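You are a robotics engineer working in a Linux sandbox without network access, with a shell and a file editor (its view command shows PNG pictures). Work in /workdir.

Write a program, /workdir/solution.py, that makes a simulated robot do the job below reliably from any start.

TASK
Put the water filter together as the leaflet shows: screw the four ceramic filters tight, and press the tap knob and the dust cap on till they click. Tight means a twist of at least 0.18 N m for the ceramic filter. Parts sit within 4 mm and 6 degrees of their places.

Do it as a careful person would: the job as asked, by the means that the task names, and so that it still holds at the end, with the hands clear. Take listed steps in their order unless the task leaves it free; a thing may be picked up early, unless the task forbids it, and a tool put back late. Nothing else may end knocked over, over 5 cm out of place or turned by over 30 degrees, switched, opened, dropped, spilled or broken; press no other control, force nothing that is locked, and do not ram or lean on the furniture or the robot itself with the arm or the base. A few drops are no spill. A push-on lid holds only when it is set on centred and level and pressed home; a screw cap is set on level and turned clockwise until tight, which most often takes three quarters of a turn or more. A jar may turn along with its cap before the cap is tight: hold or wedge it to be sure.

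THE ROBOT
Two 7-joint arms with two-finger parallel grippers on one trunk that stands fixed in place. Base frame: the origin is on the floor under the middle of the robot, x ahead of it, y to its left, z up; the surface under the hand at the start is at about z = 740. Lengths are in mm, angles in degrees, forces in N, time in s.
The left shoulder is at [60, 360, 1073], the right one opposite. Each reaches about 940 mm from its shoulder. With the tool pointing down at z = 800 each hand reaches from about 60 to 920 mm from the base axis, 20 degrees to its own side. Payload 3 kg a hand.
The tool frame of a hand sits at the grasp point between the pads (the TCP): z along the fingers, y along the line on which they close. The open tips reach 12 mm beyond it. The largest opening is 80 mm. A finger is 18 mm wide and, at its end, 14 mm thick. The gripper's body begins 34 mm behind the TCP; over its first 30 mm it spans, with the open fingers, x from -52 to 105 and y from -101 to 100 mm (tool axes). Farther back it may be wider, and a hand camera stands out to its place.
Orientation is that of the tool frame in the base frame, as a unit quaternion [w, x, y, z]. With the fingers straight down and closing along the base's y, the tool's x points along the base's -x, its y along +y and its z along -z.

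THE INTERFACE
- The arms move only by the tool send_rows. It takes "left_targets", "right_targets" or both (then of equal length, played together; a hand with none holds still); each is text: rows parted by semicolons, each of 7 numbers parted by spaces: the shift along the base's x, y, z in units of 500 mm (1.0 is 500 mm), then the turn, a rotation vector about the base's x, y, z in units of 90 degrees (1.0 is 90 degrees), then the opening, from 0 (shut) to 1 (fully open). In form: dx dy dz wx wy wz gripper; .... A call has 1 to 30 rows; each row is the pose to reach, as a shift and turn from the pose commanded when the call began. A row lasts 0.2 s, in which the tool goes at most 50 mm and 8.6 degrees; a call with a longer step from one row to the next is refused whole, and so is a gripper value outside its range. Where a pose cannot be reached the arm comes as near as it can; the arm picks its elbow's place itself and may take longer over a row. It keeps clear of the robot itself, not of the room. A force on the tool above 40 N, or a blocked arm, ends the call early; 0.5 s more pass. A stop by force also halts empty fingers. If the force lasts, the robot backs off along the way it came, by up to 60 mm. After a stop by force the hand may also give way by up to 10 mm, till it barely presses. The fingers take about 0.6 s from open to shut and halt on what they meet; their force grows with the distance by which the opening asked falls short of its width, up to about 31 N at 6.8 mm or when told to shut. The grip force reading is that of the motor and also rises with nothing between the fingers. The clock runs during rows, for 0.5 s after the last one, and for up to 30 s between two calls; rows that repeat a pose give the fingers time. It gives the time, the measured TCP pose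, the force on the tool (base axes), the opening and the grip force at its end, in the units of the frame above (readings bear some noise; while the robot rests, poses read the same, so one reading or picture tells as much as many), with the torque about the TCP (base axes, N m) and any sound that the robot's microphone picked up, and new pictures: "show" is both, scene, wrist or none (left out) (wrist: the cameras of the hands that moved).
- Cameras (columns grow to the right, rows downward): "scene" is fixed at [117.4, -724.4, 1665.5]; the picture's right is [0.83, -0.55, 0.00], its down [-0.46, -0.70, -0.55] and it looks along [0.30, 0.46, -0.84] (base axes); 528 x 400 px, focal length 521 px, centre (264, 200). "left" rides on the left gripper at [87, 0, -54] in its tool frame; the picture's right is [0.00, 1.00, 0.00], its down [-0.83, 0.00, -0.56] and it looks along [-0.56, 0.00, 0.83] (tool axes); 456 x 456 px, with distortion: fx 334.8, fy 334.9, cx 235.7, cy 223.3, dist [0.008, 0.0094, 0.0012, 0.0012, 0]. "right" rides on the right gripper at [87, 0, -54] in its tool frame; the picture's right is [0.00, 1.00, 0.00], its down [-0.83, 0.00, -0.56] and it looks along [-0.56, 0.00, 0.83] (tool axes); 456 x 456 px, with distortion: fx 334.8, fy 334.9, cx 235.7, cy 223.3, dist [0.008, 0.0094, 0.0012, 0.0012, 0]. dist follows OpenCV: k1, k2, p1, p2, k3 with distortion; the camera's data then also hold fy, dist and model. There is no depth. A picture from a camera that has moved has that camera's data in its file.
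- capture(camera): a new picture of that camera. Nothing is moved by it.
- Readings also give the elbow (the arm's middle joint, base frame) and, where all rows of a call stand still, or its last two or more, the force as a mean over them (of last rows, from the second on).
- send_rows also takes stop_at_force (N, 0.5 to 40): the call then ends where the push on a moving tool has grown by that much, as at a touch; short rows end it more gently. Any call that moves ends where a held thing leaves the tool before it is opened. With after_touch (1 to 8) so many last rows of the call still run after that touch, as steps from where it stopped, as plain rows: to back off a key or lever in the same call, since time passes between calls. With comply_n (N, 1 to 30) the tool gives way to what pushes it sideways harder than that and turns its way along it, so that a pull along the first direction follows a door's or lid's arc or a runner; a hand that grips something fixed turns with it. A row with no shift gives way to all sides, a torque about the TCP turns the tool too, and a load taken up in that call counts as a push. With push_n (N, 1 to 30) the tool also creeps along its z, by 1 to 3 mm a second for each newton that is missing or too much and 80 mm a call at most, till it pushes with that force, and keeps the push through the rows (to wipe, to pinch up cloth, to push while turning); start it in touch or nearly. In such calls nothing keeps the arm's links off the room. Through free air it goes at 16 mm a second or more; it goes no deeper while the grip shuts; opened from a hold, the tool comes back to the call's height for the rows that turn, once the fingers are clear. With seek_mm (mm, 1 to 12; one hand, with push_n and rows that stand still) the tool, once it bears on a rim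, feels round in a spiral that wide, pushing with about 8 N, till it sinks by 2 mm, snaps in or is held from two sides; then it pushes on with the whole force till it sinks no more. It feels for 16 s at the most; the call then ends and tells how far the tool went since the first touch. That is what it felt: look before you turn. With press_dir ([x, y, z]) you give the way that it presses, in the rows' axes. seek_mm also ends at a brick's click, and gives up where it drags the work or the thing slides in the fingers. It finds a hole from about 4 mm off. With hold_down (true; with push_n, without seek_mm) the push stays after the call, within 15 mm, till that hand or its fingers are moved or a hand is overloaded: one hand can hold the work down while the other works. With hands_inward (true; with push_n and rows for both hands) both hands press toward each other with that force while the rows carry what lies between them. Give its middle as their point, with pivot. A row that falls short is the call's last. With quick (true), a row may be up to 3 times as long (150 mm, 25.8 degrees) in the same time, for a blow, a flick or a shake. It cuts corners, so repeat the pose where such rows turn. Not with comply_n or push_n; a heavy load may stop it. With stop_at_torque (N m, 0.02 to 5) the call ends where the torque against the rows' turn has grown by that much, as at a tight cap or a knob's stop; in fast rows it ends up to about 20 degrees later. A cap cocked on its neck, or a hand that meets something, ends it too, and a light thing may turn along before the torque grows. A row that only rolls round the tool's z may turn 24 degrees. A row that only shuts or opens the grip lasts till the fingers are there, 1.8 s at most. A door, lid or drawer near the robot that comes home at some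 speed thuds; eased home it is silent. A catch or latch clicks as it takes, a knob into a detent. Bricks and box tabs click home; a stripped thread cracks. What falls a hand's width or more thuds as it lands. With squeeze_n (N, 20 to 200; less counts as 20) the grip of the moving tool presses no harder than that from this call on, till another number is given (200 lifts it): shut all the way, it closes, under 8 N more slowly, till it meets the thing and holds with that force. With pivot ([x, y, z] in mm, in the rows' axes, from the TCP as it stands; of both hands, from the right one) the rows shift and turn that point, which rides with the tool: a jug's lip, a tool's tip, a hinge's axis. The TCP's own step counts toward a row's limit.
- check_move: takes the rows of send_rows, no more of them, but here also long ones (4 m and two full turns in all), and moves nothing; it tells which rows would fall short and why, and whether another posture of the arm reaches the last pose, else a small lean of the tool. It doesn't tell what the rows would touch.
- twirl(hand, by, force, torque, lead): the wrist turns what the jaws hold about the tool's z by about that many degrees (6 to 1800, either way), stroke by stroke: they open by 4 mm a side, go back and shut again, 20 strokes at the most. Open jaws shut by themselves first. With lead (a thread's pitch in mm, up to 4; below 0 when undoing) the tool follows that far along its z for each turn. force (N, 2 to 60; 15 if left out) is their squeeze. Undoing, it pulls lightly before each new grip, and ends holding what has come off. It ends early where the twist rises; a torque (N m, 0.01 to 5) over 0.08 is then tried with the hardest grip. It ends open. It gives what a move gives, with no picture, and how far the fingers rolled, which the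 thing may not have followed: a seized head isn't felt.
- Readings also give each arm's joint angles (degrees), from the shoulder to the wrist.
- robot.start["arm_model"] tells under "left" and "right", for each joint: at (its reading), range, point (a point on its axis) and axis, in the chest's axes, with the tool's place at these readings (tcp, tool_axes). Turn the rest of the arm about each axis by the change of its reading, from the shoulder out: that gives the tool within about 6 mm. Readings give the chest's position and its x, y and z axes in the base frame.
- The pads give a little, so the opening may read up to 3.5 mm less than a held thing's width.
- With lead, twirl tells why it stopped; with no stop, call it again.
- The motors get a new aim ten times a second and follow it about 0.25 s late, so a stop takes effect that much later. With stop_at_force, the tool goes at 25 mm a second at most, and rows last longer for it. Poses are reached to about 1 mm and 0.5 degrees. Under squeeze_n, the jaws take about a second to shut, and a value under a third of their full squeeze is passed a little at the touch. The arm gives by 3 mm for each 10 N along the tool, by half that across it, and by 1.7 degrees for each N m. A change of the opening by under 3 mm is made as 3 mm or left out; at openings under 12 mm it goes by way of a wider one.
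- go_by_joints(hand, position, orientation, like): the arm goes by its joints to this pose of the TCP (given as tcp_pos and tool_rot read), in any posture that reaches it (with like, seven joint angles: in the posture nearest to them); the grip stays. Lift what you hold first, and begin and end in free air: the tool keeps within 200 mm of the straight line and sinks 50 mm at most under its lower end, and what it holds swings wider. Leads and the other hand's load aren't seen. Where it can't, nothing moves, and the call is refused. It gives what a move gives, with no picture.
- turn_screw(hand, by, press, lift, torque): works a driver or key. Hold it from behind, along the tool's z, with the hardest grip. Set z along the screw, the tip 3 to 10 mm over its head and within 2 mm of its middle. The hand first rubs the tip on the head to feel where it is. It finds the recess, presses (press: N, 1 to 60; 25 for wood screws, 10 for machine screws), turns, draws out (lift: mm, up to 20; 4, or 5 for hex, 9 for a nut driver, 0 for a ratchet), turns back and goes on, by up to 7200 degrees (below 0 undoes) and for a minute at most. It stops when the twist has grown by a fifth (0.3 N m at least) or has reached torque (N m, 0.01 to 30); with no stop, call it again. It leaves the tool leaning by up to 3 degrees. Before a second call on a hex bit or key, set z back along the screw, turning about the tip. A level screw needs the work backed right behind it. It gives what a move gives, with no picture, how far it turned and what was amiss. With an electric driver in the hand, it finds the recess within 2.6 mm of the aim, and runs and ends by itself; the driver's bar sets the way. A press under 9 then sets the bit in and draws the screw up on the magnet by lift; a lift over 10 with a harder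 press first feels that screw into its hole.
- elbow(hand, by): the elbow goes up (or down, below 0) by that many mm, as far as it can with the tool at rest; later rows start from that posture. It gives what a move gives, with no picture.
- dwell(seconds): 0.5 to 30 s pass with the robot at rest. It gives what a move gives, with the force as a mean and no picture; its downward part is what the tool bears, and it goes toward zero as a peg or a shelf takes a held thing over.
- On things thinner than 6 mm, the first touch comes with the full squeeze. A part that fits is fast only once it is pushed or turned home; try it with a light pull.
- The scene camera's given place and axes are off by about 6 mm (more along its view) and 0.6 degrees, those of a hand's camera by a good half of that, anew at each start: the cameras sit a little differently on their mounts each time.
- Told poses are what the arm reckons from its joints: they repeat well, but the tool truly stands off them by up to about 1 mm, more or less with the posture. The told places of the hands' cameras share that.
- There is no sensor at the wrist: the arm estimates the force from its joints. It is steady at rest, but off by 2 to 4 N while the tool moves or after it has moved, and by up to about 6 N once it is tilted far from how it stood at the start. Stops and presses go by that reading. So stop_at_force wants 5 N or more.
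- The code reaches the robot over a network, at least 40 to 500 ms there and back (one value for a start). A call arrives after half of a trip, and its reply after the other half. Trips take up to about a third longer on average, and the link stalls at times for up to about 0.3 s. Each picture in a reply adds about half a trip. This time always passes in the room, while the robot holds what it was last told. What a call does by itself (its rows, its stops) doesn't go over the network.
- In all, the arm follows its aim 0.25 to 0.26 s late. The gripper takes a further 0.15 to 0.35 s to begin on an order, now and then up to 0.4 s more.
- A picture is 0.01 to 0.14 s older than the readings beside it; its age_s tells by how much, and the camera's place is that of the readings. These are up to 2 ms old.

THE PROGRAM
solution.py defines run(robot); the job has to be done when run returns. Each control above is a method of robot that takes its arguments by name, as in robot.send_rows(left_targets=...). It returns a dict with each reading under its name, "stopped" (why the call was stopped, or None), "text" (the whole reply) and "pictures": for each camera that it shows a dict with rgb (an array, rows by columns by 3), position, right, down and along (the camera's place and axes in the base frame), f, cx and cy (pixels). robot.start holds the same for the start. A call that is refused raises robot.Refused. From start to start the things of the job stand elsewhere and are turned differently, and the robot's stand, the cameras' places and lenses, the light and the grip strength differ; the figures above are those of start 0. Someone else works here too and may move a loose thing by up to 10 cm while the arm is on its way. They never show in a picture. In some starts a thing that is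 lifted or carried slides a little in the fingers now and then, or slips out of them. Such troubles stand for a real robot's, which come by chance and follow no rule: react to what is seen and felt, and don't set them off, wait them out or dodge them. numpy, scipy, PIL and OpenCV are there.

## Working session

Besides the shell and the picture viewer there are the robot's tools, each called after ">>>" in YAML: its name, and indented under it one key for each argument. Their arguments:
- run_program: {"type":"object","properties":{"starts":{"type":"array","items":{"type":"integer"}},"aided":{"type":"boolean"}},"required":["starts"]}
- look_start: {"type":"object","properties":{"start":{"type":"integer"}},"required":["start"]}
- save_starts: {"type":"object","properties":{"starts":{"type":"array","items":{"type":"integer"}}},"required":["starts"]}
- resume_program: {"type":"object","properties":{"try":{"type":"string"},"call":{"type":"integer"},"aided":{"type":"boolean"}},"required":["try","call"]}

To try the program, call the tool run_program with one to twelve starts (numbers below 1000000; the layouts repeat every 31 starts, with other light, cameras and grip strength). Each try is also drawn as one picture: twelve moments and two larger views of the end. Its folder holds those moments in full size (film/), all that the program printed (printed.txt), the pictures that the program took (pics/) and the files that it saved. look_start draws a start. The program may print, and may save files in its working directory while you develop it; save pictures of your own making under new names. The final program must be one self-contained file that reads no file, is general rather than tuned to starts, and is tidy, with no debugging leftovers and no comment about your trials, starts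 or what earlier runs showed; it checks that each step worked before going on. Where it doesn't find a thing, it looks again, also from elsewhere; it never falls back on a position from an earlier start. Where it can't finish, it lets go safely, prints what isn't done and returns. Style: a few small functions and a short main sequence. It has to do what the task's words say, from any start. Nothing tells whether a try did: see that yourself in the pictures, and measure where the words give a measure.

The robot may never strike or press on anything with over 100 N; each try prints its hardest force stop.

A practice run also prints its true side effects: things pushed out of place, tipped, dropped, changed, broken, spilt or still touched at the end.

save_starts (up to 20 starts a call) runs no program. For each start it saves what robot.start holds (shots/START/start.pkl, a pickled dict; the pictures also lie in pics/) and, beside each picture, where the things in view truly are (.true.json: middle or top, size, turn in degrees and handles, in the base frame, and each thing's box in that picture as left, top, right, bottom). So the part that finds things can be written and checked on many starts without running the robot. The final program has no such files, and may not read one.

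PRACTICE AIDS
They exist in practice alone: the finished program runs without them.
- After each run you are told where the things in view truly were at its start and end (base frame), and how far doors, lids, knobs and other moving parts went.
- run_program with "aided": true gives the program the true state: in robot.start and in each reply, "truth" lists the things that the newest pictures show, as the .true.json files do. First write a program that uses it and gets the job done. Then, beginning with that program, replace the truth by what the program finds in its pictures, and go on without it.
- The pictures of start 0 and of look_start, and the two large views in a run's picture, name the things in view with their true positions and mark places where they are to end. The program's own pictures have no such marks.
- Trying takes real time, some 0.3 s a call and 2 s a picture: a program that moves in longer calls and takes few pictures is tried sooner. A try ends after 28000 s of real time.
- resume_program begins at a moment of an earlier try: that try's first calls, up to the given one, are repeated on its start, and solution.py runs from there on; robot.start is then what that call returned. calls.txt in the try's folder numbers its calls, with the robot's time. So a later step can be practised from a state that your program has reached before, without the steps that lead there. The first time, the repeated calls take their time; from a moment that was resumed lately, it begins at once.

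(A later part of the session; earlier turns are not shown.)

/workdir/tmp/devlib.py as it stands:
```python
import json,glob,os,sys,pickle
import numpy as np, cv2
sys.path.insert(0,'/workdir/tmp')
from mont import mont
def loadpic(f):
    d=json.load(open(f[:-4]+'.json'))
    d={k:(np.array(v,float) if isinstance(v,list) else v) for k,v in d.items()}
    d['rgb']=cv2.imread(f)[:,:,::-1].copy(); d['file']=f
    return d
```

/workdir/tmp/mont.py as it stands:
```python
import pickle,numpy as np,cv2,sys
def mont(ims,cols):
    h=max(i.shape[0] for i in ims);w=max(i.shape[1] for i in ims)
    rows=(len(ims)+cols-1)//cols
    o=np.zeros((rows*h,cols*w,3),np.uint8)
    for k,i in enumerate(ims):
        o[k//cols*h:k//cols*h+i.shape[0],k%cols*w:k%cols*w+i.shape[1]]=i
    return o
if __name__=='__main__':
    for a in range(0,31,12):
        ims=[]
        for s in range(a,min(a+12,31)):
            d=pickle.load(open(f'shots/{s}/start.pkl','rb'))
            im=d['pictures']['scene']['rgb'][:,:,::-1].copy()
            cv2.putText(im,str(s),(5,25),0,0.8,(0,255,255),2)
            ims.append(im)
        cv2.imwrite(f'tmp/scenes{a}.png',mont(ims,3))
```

```bash
cd /workdir; ls; cat src/a_head.py src/b_parts.py
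```

```text
pics
runs
shots
solution.py
src
start0
tmp
"""Assembles the water filter in the order of its leaflet. Lengths are in mm, poses are 4x4 matrices."""
import itertools

import cv2
import numpy as np
from scipy import ndimage
from scipy.spatial.transform import Rotation

TABLE, MAT = 740.0, 749.0
X, Y, Z = np.eye(3)


class Trouble(Exception):
    """A step did not work out."""


# ---------------------------------------------------------------- poses

def unit(v):
    return v / (np.linalg.norm(v, axis=-1, keepdims=True) + 1e-12)


def turn(axis, degrees):
    return Rotation.from_rotvec(np.multiply(axis, degrees), degrees=True).as_matrix()


def pose(position=(0, 0, 0), rotation=np.eye(3)):
    T = np.eye(4)
    T[:3, :3], T[:3, 3] = rotation, position
    return T


def inverse(T):
    return pose(-T[:3, :3].T @ T[:3, 3], T[:3, :3].T)


def carry(T, points):
    return np.asarray(points, float) @ T[:3, :3].T + T[:3, 3]


def moved(T, shift, degrees=(0, 0, 0)):
    """T shifted along the base's axes and turned about its own origin."""
    return pose(T[:3, 3] + shift, turn(degrees, 1) @ T[:3, :3])


def difference(A, B):
    """The shift and the turn (a rotation vector in degrees) that lead from A to B."""
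    return np.r_[B[:3, 3] - A[:3, 3], Rotation.from_matrix(B[:3, :3] @ A[:3, :3].T).as_rotvec(degrees=True)]


def angle(u, v):
    return np.degrees(np.arctan2(np.linalg.norm(np.cross(u, v)), np.dot(u, v)))


def aligning(u, v):
    """The shortest rotation that takes direction u to direction v."""
    return turn(unit(np.cross(u, v) + 1e-9 * X), angle(u, v))


def heading(v):
    return np.degrees(np.arctan2(v[1], v[0]))


# ---------------------------------------------------------------- the parts

class Shape:
    """Solids of revolution with parallel axes. A solid is (x, y, profile); a profile runs
    anticlockwise through corners (radius, height, colour of the face that follows)."""

    def __init__(self, *solids, clear=False):
        self.clear, self.fields, self.colours = clear, [], []
        faces, rings = [], []
        for x, y, profile in solids:
            corners = np.array([corner[:2] for corner in profile], float)
            normals = unit(np.roll(corners, -1, 0) - corners)[:, ::-1] * [1, -1]
            for i, (r, h, colour) in enumerate(profile):
                r1, h1 = corners[(i + 1) % len(corners)]
                if r or r1:
                    faces.append([x, y, r, h, r1, h1, *normals[i]])
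                    self.colours.append(colour)
                if r:
                    rings.append([x, y, r, h, *normals[i], *normals[i - 1]])
            inside = np.zeros((400, 220), np.uint8)
            cv2.fillPoly(inside, [np.round(corners + [0, 120]).astype(np.int32)], 1)
            field = ndimage.distance_transform_edt(1 - inside) - ndimage.distance_transform_edt(inside) + inside
            self.fields.append((x, y, field))
        self.faces, self.rings = np.array(faces), np.array(rings)
        self.radius, self.height = self.rings[:, 2].max(), self.rings[:, 3].max()
        self.skin, self.normals, face = self.on_faces(max(4, self.radius / 8))
        self.colours = np.array(self.colours)[face]

    @staticmethod
    def around(rows, angles):
        """Points and normals for rows of (x, y, radius, height, normal's radial and axial part)."""
        x, y, r, h, radial, axial = rows.T
        c, s = np.cos(angles), np.sin(angles)
        return np.c_[x + r * c, y + r * s, h], np.c_[radial * c, radial * s, axial]

    @staticmethod
    def spread(counts):
        """For so many samples on each item: the item's index and the sample's place in 0..1."""
        index = np.repeat(np.arange(len(counts)), counts)
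        return index, (np.arange(len(index)) - (np.cumsum(counts) - counts)[index] + 0.5) / counts[index]

    def along_faces(self, step):
        f = self.faces
        index, part = self.spread(np.maximum(np.linalg.norm(f[:, 4:6] - f[:, 2:4], axis=1) // step, 1).astype(int))
        f = f[index]
        return np.c_[f[:, :2], f[:, 2:4] + part[:, None] * (f[:, 4:6] - f[:, 2:4]), f[:, 6:]], index

    def on_faces(self, step):
        """Points all over the surface, with their normals and the faces that they lie on."""
        rows, face = self.along_faces(step)
        index, part = self.spread(np.maximum(6.3 * rows[:, 2] // step, 3).astype(int))
        return *self.around(rows[index], 2 * np.pi * part), face[index]

    def outline(self, eye, step):
        """Points, tangents, normals and weights of the rims and of the silhouette as seen from eye."""
        index, part = self.spread(np.maximum(6.3 * self.rings[:, 2] // step, 8).astype(int))
        rims, after = self.around(self.rings[index, :6], 2 * np.pi * part)
        before = self.around(self.rings[index][:, [0, 1, 2, 3, 6, 7]], 2 * np.pi * part)[1]
        crease = (before * (eye - rims)).sum(1) * (after * (eye - rims)).sum(1) > 0
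        rim_tangents = np.c_[-np.sin(2 * np.pi * part), np.cos(2 * np.pi * part), 0 * part]
        rows = self.along_faces(step)[0]
        rows = rows[rows[:, 4] > 0.05]
        away = eye[:2] - rows[:, :2]
        cosine = (rows[:, 2] - rows[:, 5] * (eye[2] - rows[:, 3]) / rows[:, 4]) / (np.linalg.norm(away, axis=1) + 1e-6)
        rows, away, cosine = (a[np.abs(cosine) < 1] for a in (rows, away, cosine))
        angles = (np.arctan2(away[:, 1], away[:, 0]) + np.outer([-1, 1], np.arccos(cosine))).ravel()
        sides, side_normals = self.around(np.tile(rows, (2, 1)), angles)
        side_tangents = np.cross(side_normals, np.c_[-np.sin(angles), np.cos(angles), 0 * angles])
        return (np.r_[rims, sides], np.r_[rim_tangents, side_tangents], np.r_[unit(before + after), side_normals],
                np.r_[np.where(crease, 0.35, 1), np.ones(len(sides))])

    def hides(self, points, eye):
        """Whether the shape lies between each point and the eye."""
        hidden = np.zeros(len(points), bool)
        rays = eye - points
        middle = [0, 0, self.height / 2] - points
        near = np.linalg.norm(np.cross(unit(rays), middle), axis=1) < 1.2 * np.hypot(self.radius, self.height / 2)
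        if self.clear or not near.any():
            return hidden
        x, y, r0, h0, r1, h1 = self.faces[:, :6].T
        ox, oy, oh = points[near, :1] - x, points[near, 1:2] - y, points[near, 2:] - h0
        dx, dy, dh = rays[near, :1], rays[near, 1:2], rays[near, 2:] + 1e-9
        flat = h0 == h1
        rise, spread = np.where(flat, 1, h1 - h0), np.where(flat, r1 - r0, 1)
        r, dr = r0 + oh * (r1 - r0) / rise, dh * (r1 - r0) / rise
        a, b, c = dx * dx + dy * dy - dr * dr + 1e-9, ox * dx + oy * dy - r * dr, ox * ox + oy * oy - r * r
        root = b * b - a * c
        t = np.where(flat, -oh / dh, (np.array([-1, 1])[:, None, None] * np.sqrt(np.abs(root)) - b) / a)
        part = np.where(flat, (np.hypot(ox + t * dx, oy + t * dy) - r0) / spread, (oh + t * dh) / rise)
        hidden[near] = ((flat | (root > 0)) & (part >= 0) & (part <= 1) & (t > 0) & (t < 1)).any((0, 2))
        return hidden

    def distance(self, points):
        found = np.inf
        for x, y, field in self.fields:
            row = np.clip(points[..., 2] + 120.5, 0, 399).astype(int)
            column = np.minimum(np.hypot(points[..., 0] - x, points[..., 1] - y) + 0.5, 219).astype(int)
            found = np.minimum(found, field[row, column])
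        return found


def solid(colour, *corners, at=(0, 0)):
    """A solid of one colour; a corner that names a colour changes it from there on."""
    profile = []
    for r, h, *name in corners:
        colour = name[0] if name else colour
        profile.append((r, h, colour))
    return *at, profile


def cartridge(colour, nub):
    return Shape(solid(colour, (0, 0), (19.9, 0), (19.9, 55), (15, 59), (9, 59, nub), (9, 79), (8, 80), (0, 80)))


STUDS = [(30, 30), (-30, 30), (-30, -30), (30, -30)]
TAP, SOCKETS = (98, 0), {"black": (0, -32), "beige": (0, 32)}
SOCKET = (21.3, 50), (26.3, 50), (26.3, 70), (22.3, 70)
SHAPES = {
    "tank": Shape(solid("blue", (0, 0), (75, 0), (75, 44, None), (75, 140), (71.7, 140), (71.7, 50), (0, 50)),
                  solid("pale", (0, 56), (13, 56), (13, 84), (9.5, 84), (8, 60), (0, 60), at=TAP),
                  solid("black", *SOCKET, at=SOCKETS["black"]), solid("brown", *SOCKET, at=SOCKETS["beige"])),
    "knob": Shape(solid("pale", (0, 0), (6.3, 0), (7.2, 3), (7.2, 20, "red"), (12.8, 20), (12.8, 32), (11, 34), (0, 34))),
    "black": cartridge("black", "black"),
    "beige": cartridge("brown", "brown"),
    "plate": Shape(solid("blue", (0, 0), (71, 0), (71, 7), (79.2, 7), (79.2, 22.6), (76, 22.6), (76, 11), (6.9, 11),
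                         (6.9, 41), (0, 41)),
                   *[solid("pale", (0, 11), (5, 11), (5, 31), (4, 32), (0, 32), at=stud) for stud in STUDS]),
    "washer": Shape(solid("red", (6.7, 0), (14.9, 0), (14.9, 8), (6.7, 8))),
    "filter": Shape(solid("pale", (0, 16), (5.5, 16), (7.3, 0), (19, 0), (19, 15), (18.4, 56), (14, 62), (12.8, 62),
                          (12.8, 78.5), (11.3, 80), (0, 80))),
    "clear": Shape(solid("tint", (71.8, 0), (74.9, 0), (74.9, 98), (71.8, 98)), clear=True),
    "lid": Shape(solid("blue", (23.2, 0), (71, 0), (71, 7), (78, 7), (78, 11), (27, 11), (27, 27), (23.2, 27))),
    "cup": Shape(solid("pale", (0, 0), (20.3, 0), (21, 14), (27, 14), (27, 27), (19.3, 27), (17.4, 4), (0, 4))),
    "plug": Shape(solid("yellow", (0, 0), (16.5, 0), (16.5, 33), (14.5, 35), (0, 35))),
    "cap": Shape(solid("black", (0, 14), (18, 14), (18, 0), (27, 0), (27, 17), (24, 20), (0, 20))),
}


class Part:
    def __init__(self, kind, T):
        self.kind, self.shape, self.T = kind, SHAPES[kind], T

    @property
    def axis(self):
        return self.T[:3, 2]

    @property
    def middle(self):
        return carry(self.T, [0, 0, self.shape.height / 2])

    def hides(self, points, eye):
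        back = inverse(self.T)
        return self.shape.hides(carry(back, points), carry(back, eye))

    def distance(self, points):
        return self.shape.distance(carry(inverse(self.T), points))
```

```bash
cd /workdir; cat src/c_vision.py src/d_arm.py
```

```text
# ---------------------------------------------------------------- seeing

def box_corners(xs, ys, zs):
    return np.array(list(itertools.product(xs, ys, zs)), float)


def camera_pose(picture):
    axes = np.transpose([picture["right"], picture["down"], picture["along"]])
    return pose(picture["position"], Rotation.from_matrix(axes).as_matrix())


class Camera:
    """What has been learnt about a hand's camera: the error of its mount and its colour cast."""

    def __init__(self):
        self.error, self.cast = np.zeros(6), np.zeros(2)


class View:
    """A picture from a hand's camera, freed of distortion."""

    def __init__(self, picture, camera, tool, opening):
        self.camera, self.told, self.tool = camera, camera_pose(picture), tool
        self.focal = np.array([picture["f"], picture.get("fy", picture["f"])])
        self.centre = np.array([picture["cx"], picture["cy"]])
        lens = np.array([[self.focal[0], 0, self.centre[0]], [0, self.focal[1], self.centre[1]], [0, 0, 1]])
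        self.size = picture["rgb"].shape[1::-1]
        maps = cv2.initUndistortRectifyMap(lens, np.array(picture.get("dist", [0] * 5), float), None, lens, self.size, cv2.CV_32F)
        sharp = cv2.remap(picture["rgb"].astype(np.float32), *maps, cv2.INTER_CUBIC, borderMode=cv2.BORDER_REPLICATE)
        self.image = cv2.GaussianBlur(np.maximum(sharp, 0), (0, 0), 0.6)
        self.free = np.zeros(self.size[::-1], np.uint8)
        self.free[4:-4, 4:-4] = 1
        for side in (-1, 1):
            tip = box_corners((-11, 11), side * (opening / 2 + np.array([-3, 16])), (-11, 14))
            root = box_corners((-12, 12), side * (opening / 2 + np.array([5, 29])), (-40, -22))
            corners = self.project(carry(tool, np.r_[tip, root]))
            cv2.fillConvexPoly(self.free, cv2.convexHull(corners.round().astype(np.int32)), 0)

    @property
    def pose(self):
        return self.told @ pose(self.camera.error[:3], turn(self.camera.error[3:], 1))

    @property
    def eye(self):
        return self.pose[:3, 3]

    def project(self, points):
        local = carry(inverse(self.pose), points)
        return local[..., :2] / np.maximum(local[..., 2:], 1) * self.focal + self.centre

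    def rays(self, pixels):
        return unit(np.c_[(pixels - self.centre) / self.focal, np.ones(len(pixels))]) @ self.pose[:3, :3].T

    def read(self, layer, pixels):
        column, row = np.moveaxis(np.clip(pixels + 0.5, 0, np.subtract(self.size, 1)).astype(int), -1, 0)
        return layer[row, column]

    def sees(self, points, things):
        seen = self.read(self.free, self.project(points)) > 0
        for thing in things:
            seen[seen] = ~thing.hides(points[seen], self.eye)
        return seen

    def edges(self, part, others, window):
        """For the part's visible outline: its points, their directions across it in the picture, the
        offsets to the nearest clear edge along these, the points' weights and those edges' strength."""
        step = np.clip(np.linalg.norm(part.middle - self.eye) / 100, 1.2, 4) * (1.5 if part.shape.radius > 50 else 1)
        points, tangents, normals, weights = part.shape.outline(carry(inverse(part.T), self.eye), step)
        seen = self.sees(carry(part.T, points + 0.15 * normals), [part, *others])
        points, ahead = carry(part.T, points[seen]), carry(part.T, (points + 0.1 * tangents)[seen])
        pixels = self.project(points)
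        along = unit(self.project(ahead) - pixels)
        across = along[:, ::-1] * [1, -1]
        if not len(points):
            return points, across, *np.zeros((3, 0))
        offsets = np.arange(-window - 1, window + 1.1, 0.5)
        lines = [np.float32(pixels[:, None] + side * along[:, None] + offsets[:, None] * across[:, None]) for side in (-1.3, 0, 1.3)]
        profile = sum(cv2.remap(self.image, line, None, cv2.INTER_CUBIC) for line in lines) / 3
        slope = np.linalg.norm(profile[:, 2:] - profile[:, :-2], axis=2)
        left, middle, right = slope[:, :-2], slope[:, 1:-1], slope[:, 2:]
        contrast = middle / (profile[:, 2:-2].mean(2) + 40)
        strength = np.clip(contrast / 0.08 - 0.25, 0, 1) * (middle >= np.maximum(left, right))
        best = np.arange(len(points)), ((strength + np.minimum(contrast, 0.4) * (strength > 0)) * np.exp(-(offsets[2:-2] / window) ** 2)).argmax(1)
        fraction = 0.25 * (left[best] - right[best]) / np.minimum(left[best] - 2 * middle[best] + right[best], -1e-6)
        return points, across, offsets[2:-2][best[1]] + np.clip(fraction, -0.5, 0.5), weights[seen], strength[best]


def fit(items, views, others=(), windows=(8, 5, 3, 2, 1.5), calibrate=False):
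    """Moves parts till their outlines lie on the pictures' edges. An item is (part, frame, slack): slack
    tells how far the part is expected to shift along and turn about that frame's axes. With calibrate,
    the mount error of the views' camera is found as well."""
    parts, starts, camera = [item[0] for item in items], [item[0].T for item in items], views[0].camera
    slack = np.concatenate([item[2] for item in items] + [[3, 3, 8, 0.4, 0.4, 0.4]])
    state = np.r_[np.zeros(6 * len(items)), camera.error * calibrate]
    for window in windows:
        rows, offsets, weights = [], [], []
        for (index, (part, frame, _)), view in itertools.product(enumerate(items), views):
            points, across, offset, weight, strength = view.edges(part, [p for p in (*parts, *others) if p is not part], window)
            local, pull = carry(inverse(view.pose), points), across * view.focal
            pull = np.c_[pull, -(pull * local[:, :2]).sum(1) / local[:, 2]] / local[:, 2:]
            lever = carry(inverse(frame), points) - state[6 * index:6 * index + 3]
            in_frame = pull @ view.pose[:3, :3].T @ frame[:3, :3]
            row = np.zeros((len(points), len(state)))
            row[:, 6 * index:6 * index + 6] = np.c_[in_frame, np.radians(np.cross(lever, in_frame))]
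            row[:, -6:] = -np.c_[pull, np.radians(np.cross(local, pull))] * calibrate
            rows.append(row), offsets.append(offset), weights.append(weight * strength)
        J, offset, weight = np.concatenate(rows), np.concatenate(offsets), np.concatenate(weights)
        change = np.zeros(len(state))
        for width in (1, 0.6, 0.4, 0.3, 0.3):
            trust = 0.6 * weight / max(1, window / 3) ** 2 / (1 + ((J @ change - offset) / (width * window)) ** 2) ** 2
            change = np.linalg.solve(J.T * trust @ J + np.diag(slack ** -2.0), J.T @ (trust * offset) - state / slack ** 2)
        state += change
        for (part, frame, _), start, twist in zip(items, starts, state.reshape(-1, 6)):
            part.T = frame @ pose(twist[:3], turn(twist[3:], 1)) @ inverse(frame) @ start
        if calibrate:
            camera.error = state[-6:].copy()


def edge_score(part, views, others=()):
    """The share of the part's visible outline that lies on edges, and how much of it is visible."""
    found = [view.edges(part, others, 1.5)[2:] for view in views]
    offset, weight, strength = (np.concatenate(column) for column in zip(*found))
    return (weight * strength * np.exp(-offset ** 2)).sum() / (weight.sum() + 5)


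def calibrate(tank, views):
    """Finds the mount error of a camera from its views of the tank, starting from several guesses."""
    camera, start, results = views[0].camera, tank.T, []
    for depth in (-12, -8, -4, 0, 4, 8, 12):
        camera.error, tank.T = np.array([0, 0, depth, 0, 0, 0.0]), start
        for windows, free in (((12, 8, 5), False), ((5, 4, 3, 2, 2, 1.5), True)):
            fit([(tank, pose(tank.T[:3, 3]), [5, 5, 0.3, 0.1, 0.1, 5])], views, windows=windows, calibrate=free)
        results.append((edge_score(tank, views), camera.error, tank.T))
    score, camera.error, tank.T = max(results, key=lambda result: result[0])
    return score

# ---------------------------------------------------------------- the arms

def spheres(radius, xs, ys, zs):
    return [(x, y, z, radius) for x in xs for y in ys for z in zs]


DOWN = np.diag([-1.0, 1.0, -1.0])
FINGER = np.array(spheres(3, (-6, 0, 6), (3, 7, 11), (9, 3, -3, -8)) + [(0, 12, -15, 9), (0, 17, -23, 9), (0, 17, -30, 10)])
PALM = np.array(spheres(10, (-9, 9), np.linspace(-91, 91, 15), (-44,)) + spheres(22, (0,), np.linspace(-80, 80, 9), (-62, -85))
                + spheres(11, (-41,), (-7, 7), (-51, -62, -73)) + spheres(46, (0,), (0,), (-145, -185, -225))
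                + [(90, 0, -61, 23), (65, 0, -73, 10), (45, 0, -83, 10), (0, -65, -122, 28), (0, 80, -112, 20)])


def hand_spheres(opening):
    finger = FINGER + [0, opening / 2, 0, 0]
    return np.r_[finger, finger * [1, -1, 1, 1], PALM]


def placed(poses, balls):
    """The spheres (x, y, z, radius), carried by each of the poses."""
    centres = balls[:, :3] @ poses[:, :3, :3].transpose(0, 2, 1) + poses[:, None, :3, 3]
    return np.dstack([centres, np.broadcast_to(balls[:, 3], centres.shape[:2])])


class Linkage:
    """Kinematics of one arm, for many postures (joint angles in degrees) at once."""
    REST, EASY = np.array([10, 5, 0, 115, 0, 60, -45]), np.array([90, 70, 60, 70, 90, 80, 200])

    def __init__(self, start, side):
        model, chest = start["arm_model"][side], pose(start["chest position"], np.transpose(start["chest axes"]))
        self.zero, (self.low, self.high) = np.array(model["at"]), np.transpose(model["range"])
        self.points, self.axes = carry(chest, model["point"]), unit(model["axis"] @ chest[:3, :3].T)
        self.tool = chest @ pose(model["tcp"], Rotation.from_matrix(np.transpose(model["tool_axes"])).as_matrix())

    def forward(self, q):
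        T, points, axes = np.tile(np.eye(4), (len(q), 1, 1)), [], []
        for point, axis, change in zip(self.points, self.axes, (q - self.zero).T):
            points.append(T[:, :3, :3] @ point + T[:, :3, 3])
            axes.append(T[:, :3, :3] @ axis)
            T[:, :3, :3] = T[:, :3, :3] @ turn(np.outer(change, axis), 1)
            T[:, :3, 3] = points[-1] - T[:, :3, :3] @ point
        return T @ self.tool, np.stack(points, 1), np.stack(axes, 1)

    def overrun(self, q):
        """How far, in tens of degrees, each joint is into the last stretch before a limit."""
        return (np.maximum(q - self.high + 25, 0) + np.minimum(q - self.low - 25, 0)) / 10

    def strain(self, q):
        straight = np.maximum(60 - q[:, 3], 0) / 15
        return (((q - self.REST) / self.EASY) ** 2 + self.overrun(q) ** 2).sum(1) + straight ** 2

    def solve(self, goals, q, relax=0, steps=14):
        """Postures near q that reach the goals, and whether they do. The first steps also relax the posture."""
        for step in range(relax + steps):
            T, points, axes = self.forward(q)
            spin = Rotation.from_matrix(goals[:, :3, :3] @ T[:, :3, :3].transpose(0, 2, 1)).as_rotvec()
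            error = np.c_[(goals[:, :3, 3] - T[:, :3, 3]) / 300, spin][:, :, None]
            J = np.dstack([np.cross(axes, T[:, None, :3, 3] - points) / 300, axes]).transpose(0, 2, 1)
            pull = -0.04 * (step < relax) * (100 * (q - self.REST) / self.EASY ** 2 + 2 * self.overrun(q))[:, :, None]
            share = J.transpose(0, 2, 1) / (1 + self.overrun(q) ** 4)[:, :, None]
            change = (pull + share @ np.linalg.solve(J @ share + 5e-4 * np.eye(6), error - J @ pull))[:, :, 0]
            change *= np.minimum(1, 0.5 / (np.abs(change).max(1, keepdims=True) + 1e-9))
            q = np.clip(q + np.degrees(change), self.low + 6, self.high - 6)
        return q, np.linalg.norm(error[:, :, 0], axis=1) < 3e-3

    def postures(self, goals):
        """For each goal, several postures that reach it, and their strain (infinite where none does)."""
        seeds = np.array([[15, 15, j3, 115, j5, 50, j7] for j3, j5 in ((0, 0), (20, -80), (-20, 80)) for j7 in (-130, 40)])
        q, reached = self.solve(np.repeat(goals, len(seeds), 0), np.tile(seeds, (len(goals), 1)), relax=24, steps=8)
        return q.reshape(len(goals), -1, 7), np.where(reached, self.strain(q), np.inf).reshape(len(goals), -1)

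    def spheres(self, q):
        """Spheres that cover the forearm and the wrist."""
        _, points, axes = self.forward(q)
        elbow, wrist, across = points[:, 3], points[:, 4], axes[:, 5]
        centres = [elbow + (wrist - elbow) * part for part in (0, 0.25, 0.5, 0.75)]
        centres += [wrist + across * 70, wrist - across * 25, wrist + across * 60 + (elbow - wrist) * 0.25]
        return np.dstack([np.stack(centres, 1), np.tile([80, 75, 65, 55, 58, 58, 55], (len(q), 1))])
```

```bash
cd /workdir; cat tmp/survey.py tmp/vlib.py tmp/t1.py tmp/show.py
```

```text
def rows(robot,side,A,B,g,**kw):
    d=difference(A,B);n=int(max(np.linalg.norm(d[:3])/45,np.linalg.norm(d[3:])/8))+1
    t=';'.join(' '.join('%.5f'%v for v in np.r_[d[:3]*min(i+1,n)/n/500,d[3:]*min(i+1,n)/n/90,g/80]) for i in range(n+1))
    return robot.send_rows(**{side+'_targets':t},**kw)
def tcp(o,side): return pose(o[side+'_tcp_pos'],Rotation.from_quat(o[side+'_tool_rot'],scalar_first=True).as_matrix())
def eye(c,e,az):
    R=turn(Z,az)@turn(Y,e-56)@DOWN
    return pose(np.array(c,float)-R@[87,0,-54],R)
def run(robot):
    import pickle,time
    out=[];o=robot.start
    L={s:Linkage(robot.start,s) for s in('left','right')}
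    truth={}
    def note(o):
        for t in o.get('truth',[]): truth[(t['name'],tuple(t['centre']))]=t
    note(o)
    def go(side,T):
        q,s=L[side].postures(T[None]);q=q[0,s[0].argmin()]
        if not np.isfinite(s.min()): print('unreachable',side,T[:3,3]);return None
        t0=time.time()
        try: o=robot.go_by_joints(hand=side,position=T[:3,3].tolist(),orientation=Rotation.from_matrix(T[:3,:3]).as_quat(scalar_first=True).tolist(),like=q.tolist())
        except robot.Refused as e: print('REFUSED',e,q.round());return None
        if o['stopped']: print(side,o['time_s'],round(time.time()-t0,1),s.min().round(1),(np.array(o[side+'_joint angles'])-q).round(1),difference(T,tcp(o,side)).round(1),o['stopped'])
        return o
    def shot(side,T,tag):
        o=go(side,T)
        if o is None: return
        c=robot.capture(camera=side);note(c)
        out.append(dict(side=side,tag=tag,pic=c['pictures'][side],tcp=tcp(o,side) if side+'_tcp_pos' in o else None))
    park=lambda s:pose([330,480*s,1200],turn(Z,20*s)@DOWN)
    tank=[t for t in truth.values() if 'steel' in t['name']][0]
    c=np.array(tank['centre'])-17.5*turn(Z,tank['yaw']-90)@X
    go('left',park(1))
    for side,s in(('right',-1),('left',1)):
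        for x,y,e in((430,490,85),(600,470,78),(600,240,78),(430,270,85),(430,60,85),(580,20,78)):
            shot(side,eye([x,y*s,1160],e,0),'survey')
        for az in(-75,0,75):
            az=az-s*35;d=turn(Z,az)@turn(Y,66)@X
            shot(side,eye(c+[0,0,30]-250*d,66,az),'tank')
        go(side,park(s))
    pickle.dump(dict(shots=out,truth=list(truth.values())),open('survey.pkl','wb'))
import sys;sys.path.insert(0,'/workdir/tmp')
from devlib import *
for _f in ('a_head','b_parts','c_vision','d_arm'): exec(compile(open(f'/workdir/src/{_f}.py').read(),f'/workdir/src/{_f}.py','exec'))
NAMES={'steel filter tank':'tank','black cartridge':'black','beige cartridge':'beige','blue filter plate':'plate','red rubber washer':'washer','white filler cup':'cup','yellow felt plug':'plug','red tap knob':'knob','ceramic filter':'filter','black dust cap':'cap','clear upper tank':'clear','blue filter lid':'lid'}
NOM=pose([87,0,-53],np.array([[0,1,0],[-.827,0,-.562],[-.562,0,.827]]).T)
def truthpart(t):
    k=NAMES[t['name']];R=turn(Z,t['yaw'])@turn(X,t['tilt'] if t['tilt']>60 else 0);c=np.array(t['centre'])
    if k=='tank': R=turn(Z,t['yaw']-90);c=c-17.5*R@X
    p=Part(k,pose(c-R@Z*SHAPES[k].height/2,R));p.tilt=t['tilt'];return p
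def loadsurvey(f):
    S=pickle.load(open(f,'rb'));cams={'left':Camera(),'right':Camera()};V=[]
    for s in S['shots']:
        v=View(s['pic'],cams[s['side']],camera_pose(s['pic'])@inverse(NOM),80);v.side=s['side'];v.tag=s['tag'];V.append(v)
    P=[]
    for t in S['truth'][::-1]:
        p=truthpart(t)
        if not any(q.kind==p.kind and np.linalg.norm(q.middle-p.middle)<10 for q in P): P.append(p)
    return V,P,cams
SURVEYS=sorted(glob.glob('/workdir/runs/*/survey.pkl'))
def draw(v,parts,others=(),crop=None,size=300,col=(255,0,255)):
    im=np.clip(v.image[:,:,::-1],0,255).astype(np.uint8);pts=[v.project(v.edges(p,[o for o in (*parts,*others) if o is not p],2)[0]) for p in parts]
    lo=np.zeros(2);s=size/456
    if crop is not None:
        u=v.project(carry(crop.T,crop.shape.skin));sz=(u.max(0)-u.min(0)).max()*1.4;lo=(u.max(0)+u.min(0))/2-sz/2;s=size/sz
    im=cv2.warpAffine(im,np.array([[s,0,-s*lo[0]],[0,s,-s*lo[1]]]),(size,size),flags=cv2.INTER_CUBIC)
    for u in (np.concatenate(pts) if pts else []): cv2.circle(im,tuple(((u-lo)*s*16).astype(int)),9,col,-1,cv2.LINE_AA,4)
    return im[::-1,::-1].copy()
from vlib import *
import time,collections
stats=collections.defaultdict(list)
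for f in SURVEYS:
    V,P,cams=loadsurvey(f);T0=[p.middle for p in P];t0=time.time()
    tank=[p for p in P if p.kind=='tank'][0];T=tank.T
    for side in cams:
        tank.T=T
        vs=[v for v in V if v.side==side and v.tag=='tank']
        sc=calibrate(tank,vs)
        print(f[14:25],side,cams[side].error.round(2),difference(T,tank.T).round(1),round(time.time()-t0,1),round(sc,2))
    out=[]
    for p,m in zip(P,T0):
        if p is tank: continue
        vs=sorted([v for v in V if v.tag=='survey' and v.sees(p.middle[None],[tank])[0]],key=lambda v:np.linalg.norm(v.eye-p.middle))[:4]
        fit([(p,pose(p.middle),[3,3,3]+[20 if 0<p.tilt<60 else 3]*3)],vs,[q for q in P if q is not p],windows=(5,3,3,2,1.5))
        out.append(f'{p.kind} {np.linalg.norm(p.middle-m):.1f} {edge_score(p,vs,[q for q in P if q is not p]):.2f}')
        for v in vs:
            pts=carry(p.T,p.shape.skin+.3*p.shape.normals);face=((v.eye-pts)*(p.shape.normals@p.T[:3,:3].T)).sum(1)/np.linalg.norm(v.eye-pts,axis=1)>.4
            ok=v.sees(pts,P)&face;c=v.read(v.image,v.project(pts))
            for n in set(p.shape.colours): stats[p.kind+':'+str(n),f[14:25]].append(c[ok&(p.shape.colours==n)])
    for v in V:
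        g=np.c_[np.random.uniform(tank.T[0,3]-200,tank.T[0,3]+150,300),np.random.uniform(-650,600,300),np.full(300,745)];c=v.read(v.image,v.project(g))[v.sees(g,P)]
        gr=c[:,1]>1.08*c[:,0];stats['mat',f[14:25]].append(c[gr]);stats['table',f[14:25]].append(c[~gr])
    print('; '.join(out))
    pickle.dump(([(p.kind,p.T) for p in P],{s:c.error for s,c in cams.items()}),open(f[:-4]+'_fit.pkl','wb'))

for n in sorted({k[0] for k in stats}):
    c=np.concatenate([np.concatenate(v) for k,v in stats.items() if k[0]==n]);l=np.log(c+8)
    med=np.array([np.median(np.log(np.concatenate(v)+8)@[[1,0],[-1,-1],[0,1]],0) for k,v in stats.items() if k[0]==n])
    print(n.ljust(14),'r/g',np.percentile(l[:,0]-l[:,1],[5,50,95]).round(2),'b/g',np.percentile(l[:,2]-l[:,1],[5,50,95]).round(2),'L',np.percentile(c.mean(1),[5,50,95]).round(),med.std(0).round(3))
import cv2,numpy as np,glob,sys,os
sys.path.insert(0,'tmp')
from mont import mont
def show(fs,cols=4,scale=1.0,out='tmp/a.png',flip=True):
    ims=[]
    for f in fs:
        im=cv2.imread(f)
        if flip and ('left' in f or 'right' in f): im=im[::-1,::-1].copy()
        if scale!=1: im=cv2.resize(im,None,fx=scale,fy=scale,interpolation=cv2.INTER_CUBIC if scale>1 else cv2.INTER_AREA)
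        cv2.putText(im,os.path.basename(f)[:-4],(150,16),0,0.5,(0,255,255),1)
        ims.append(im)
    cv2.imwrite(out,mont(ims,cols))
if __name__=='__main__':
    fs=sorted(glob.glob(sys.argv[1]))
    a,b=int(sys.argv[2]),int(sys.argv[3])
    show(fs[a:b],int(sys.argv[4]) if len(sys.argv)>4 else 4,float(sys.argv[5]) if len(sys.argv)>5 else 1,sys.argv[6] if len(sys.argv)>6 else 'tmp/a.png')
```

View /workdir/start0/pics/000_scene.png

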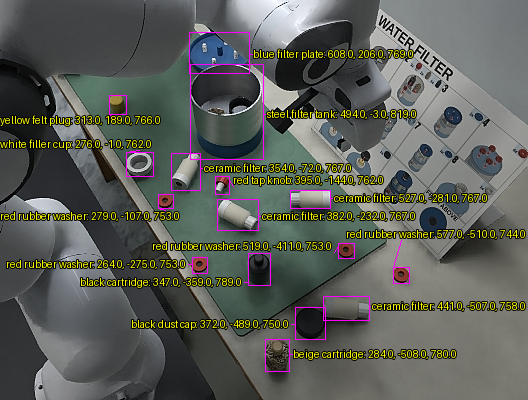

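```bash
cd /workdir; python3 tmp/show.py 'runs/007_start37/pics/*t.png' 0 18 5 0.62 tmp/a.png; ls runs/007_start37/pics | head -50; cat shots/6/pics/000_scene.true.json | head -c 3500
```

```text
000_left.json
000_left.png
000_right.json
000_right.png
000_scene.json
000_scene.png
003_right.json
003_right.png
006_right.json
006_right.png
008_right.json
008_right.png
010_right.json
010_right.png
013_right.json
013_right.png
015_right.json
015_right.png
018_right.json
018_right.png
020_right.json
020_right.png
022_right.json
022_right.png
026_left.json
026_left.png
028_left.json
028_left.png
031_left.json
031_left.png
033_left.json
033_left.png
035_left.json
035_left.png
038_left.json
038_left.png
040_left.json
040_left.png
043_left.json
043_left.png
045_left.json
045_left.png
{"time_s": 0.0, "things": [{"name": "steel filter tank", "centre": [472.0, 70.0, 819.0], "size": [152.0, 187.0, 140.0], "yaw": -90.0, "tilt": 0, "foot_top_z": [749.0, 889.0], "box": [205, 148, 274, 239]}, {"name": "black cartridge", "centre": [300.0, -110.0, 789.0], "size": [40.0, 40.0, 80.0], "yaw": 93.0, "tilt": 0, "foot_top_z": [749.0, 829.0], "box": [312, 264, 333, 287]}, {"name": "beige cartridge", "centre": [381.0, -451.0, 760.0], "size": [40.0, 40.0, 80.0], "yaw": -178.0, "tilt": 90, "foot_top_z": [736.0, 783.0], "box": [447, 233, 485, 251]}, {"name": "blue filter plate", "centre": [518.0, 260.0, 769.0], "size": [159.0, 159.0, 41.0], "yaw": -90.0, "tilt": 0, "foot_top_z": [749.0, 790.0], "box": [131, 160, 197, 223]}, {"name": "red rubber washer", "centre": [421.0, -134.0, 753.0], "size": [30.0, 29.0, 8.0], "yaw": 87.0, "tilt": 0, "foot_top_z": [749.0, 757.0], "box": [322, 222, 335, 235]}, {"name": "red rubber washer", "centre": [474.0, -480.0, 744.0], "size": [30.0, 29.0, 8.0], "yaw": -81.0, "tilt":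 0, "foot_top_z": [740.0, 748.0], "box": [463, 200, 477, 213]}, {"name": "red rubber washer", "centre": [257.0, -289.0, 753.0], "size": [30.0, 29.0, 8.0], "yaw": 134.0, "tilt": 0, "foot_top_z": [749.0, 757.0], "box": [395, 289, 410, 304]}, {"name": "red rubber washer", "centre": [289.0, -207.0, 753.0], "size": [30.0, 29.0, 8.0], "yaw": -33.0, "tilt": 0, "foot_top_z": [749.0, 757.0], "box": [357, 276, 371, 290]}, {"name": "clear upper tank", "centre": [581.0, 471.0, 797.0], "size": [150.0, 150.0, 98.0], "yaw": 117.0, "tilt": 7, "foot_top_z": [740.0, 855.0], "box": [45, 144, 113, 200]}, {"name": "blue filter lid", "centre": [342.0, 360.0, 762.0], "size": [156.0, 156.0, 27.0], "yaw": -90.0, "tilt": 0, "foot_top_z": [749.0, 776.0], "box": [82, 230, 150, 297]}, {"name": "white filler cup", "centre": [307.0, 166.0, 762.0], "size": [54.0, 54.0, 27.0], "yaw": -76.0, "tilt": 0, "foot_top_z": [749.0, 776.0], "box": [187, 263, 212, 288]}, {"name": "red tap knob", "centre": [530.0, -349.0, 762.0], "size": [26.0, 26.0, 34.0], "yaw": 48.0, "tilt": 90, "foot_top_z": [749.0, 775.0], "box": [408, 177, 424, 191]}, {"name": "ceramic filter", "centre": [413.0, -49.0, 767.0], "size": [38.0, 37.0, 80.0], "yaw": -75.0, "tilt": 90, "foot_top_z": [749.0, 786.0], "box": [281, 211, 303, 248]}, {"name": "ceramic filter", "centre": [577.0, -251.0, 767.0], "size": [38.0, 37.0, 80.0], "yaw": -170.0, "tilt": 90, "foot_top_z": [749.0, 786.0], "box": [356, 155, 392, 174]}, {"name": "ceramic filter", "centre": [495.0, -267.0, 767.0], "size": [38.0, 37.0, 80.0], "yaw": -116.0, "tilt": 90, "foot_top_z": [749.0, 786.0], "box": [372, 178, 396, 213]}, {"name": "ceramic filter", "centre": [586.0, -328.0, 767.0], "size": [38.0, 37.0, 80.0], "yaw": 106.0, "tilt": 90, "foot_top_z": [749.0, 786.0], "box": [393, 146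, 418, 180]}]}
```

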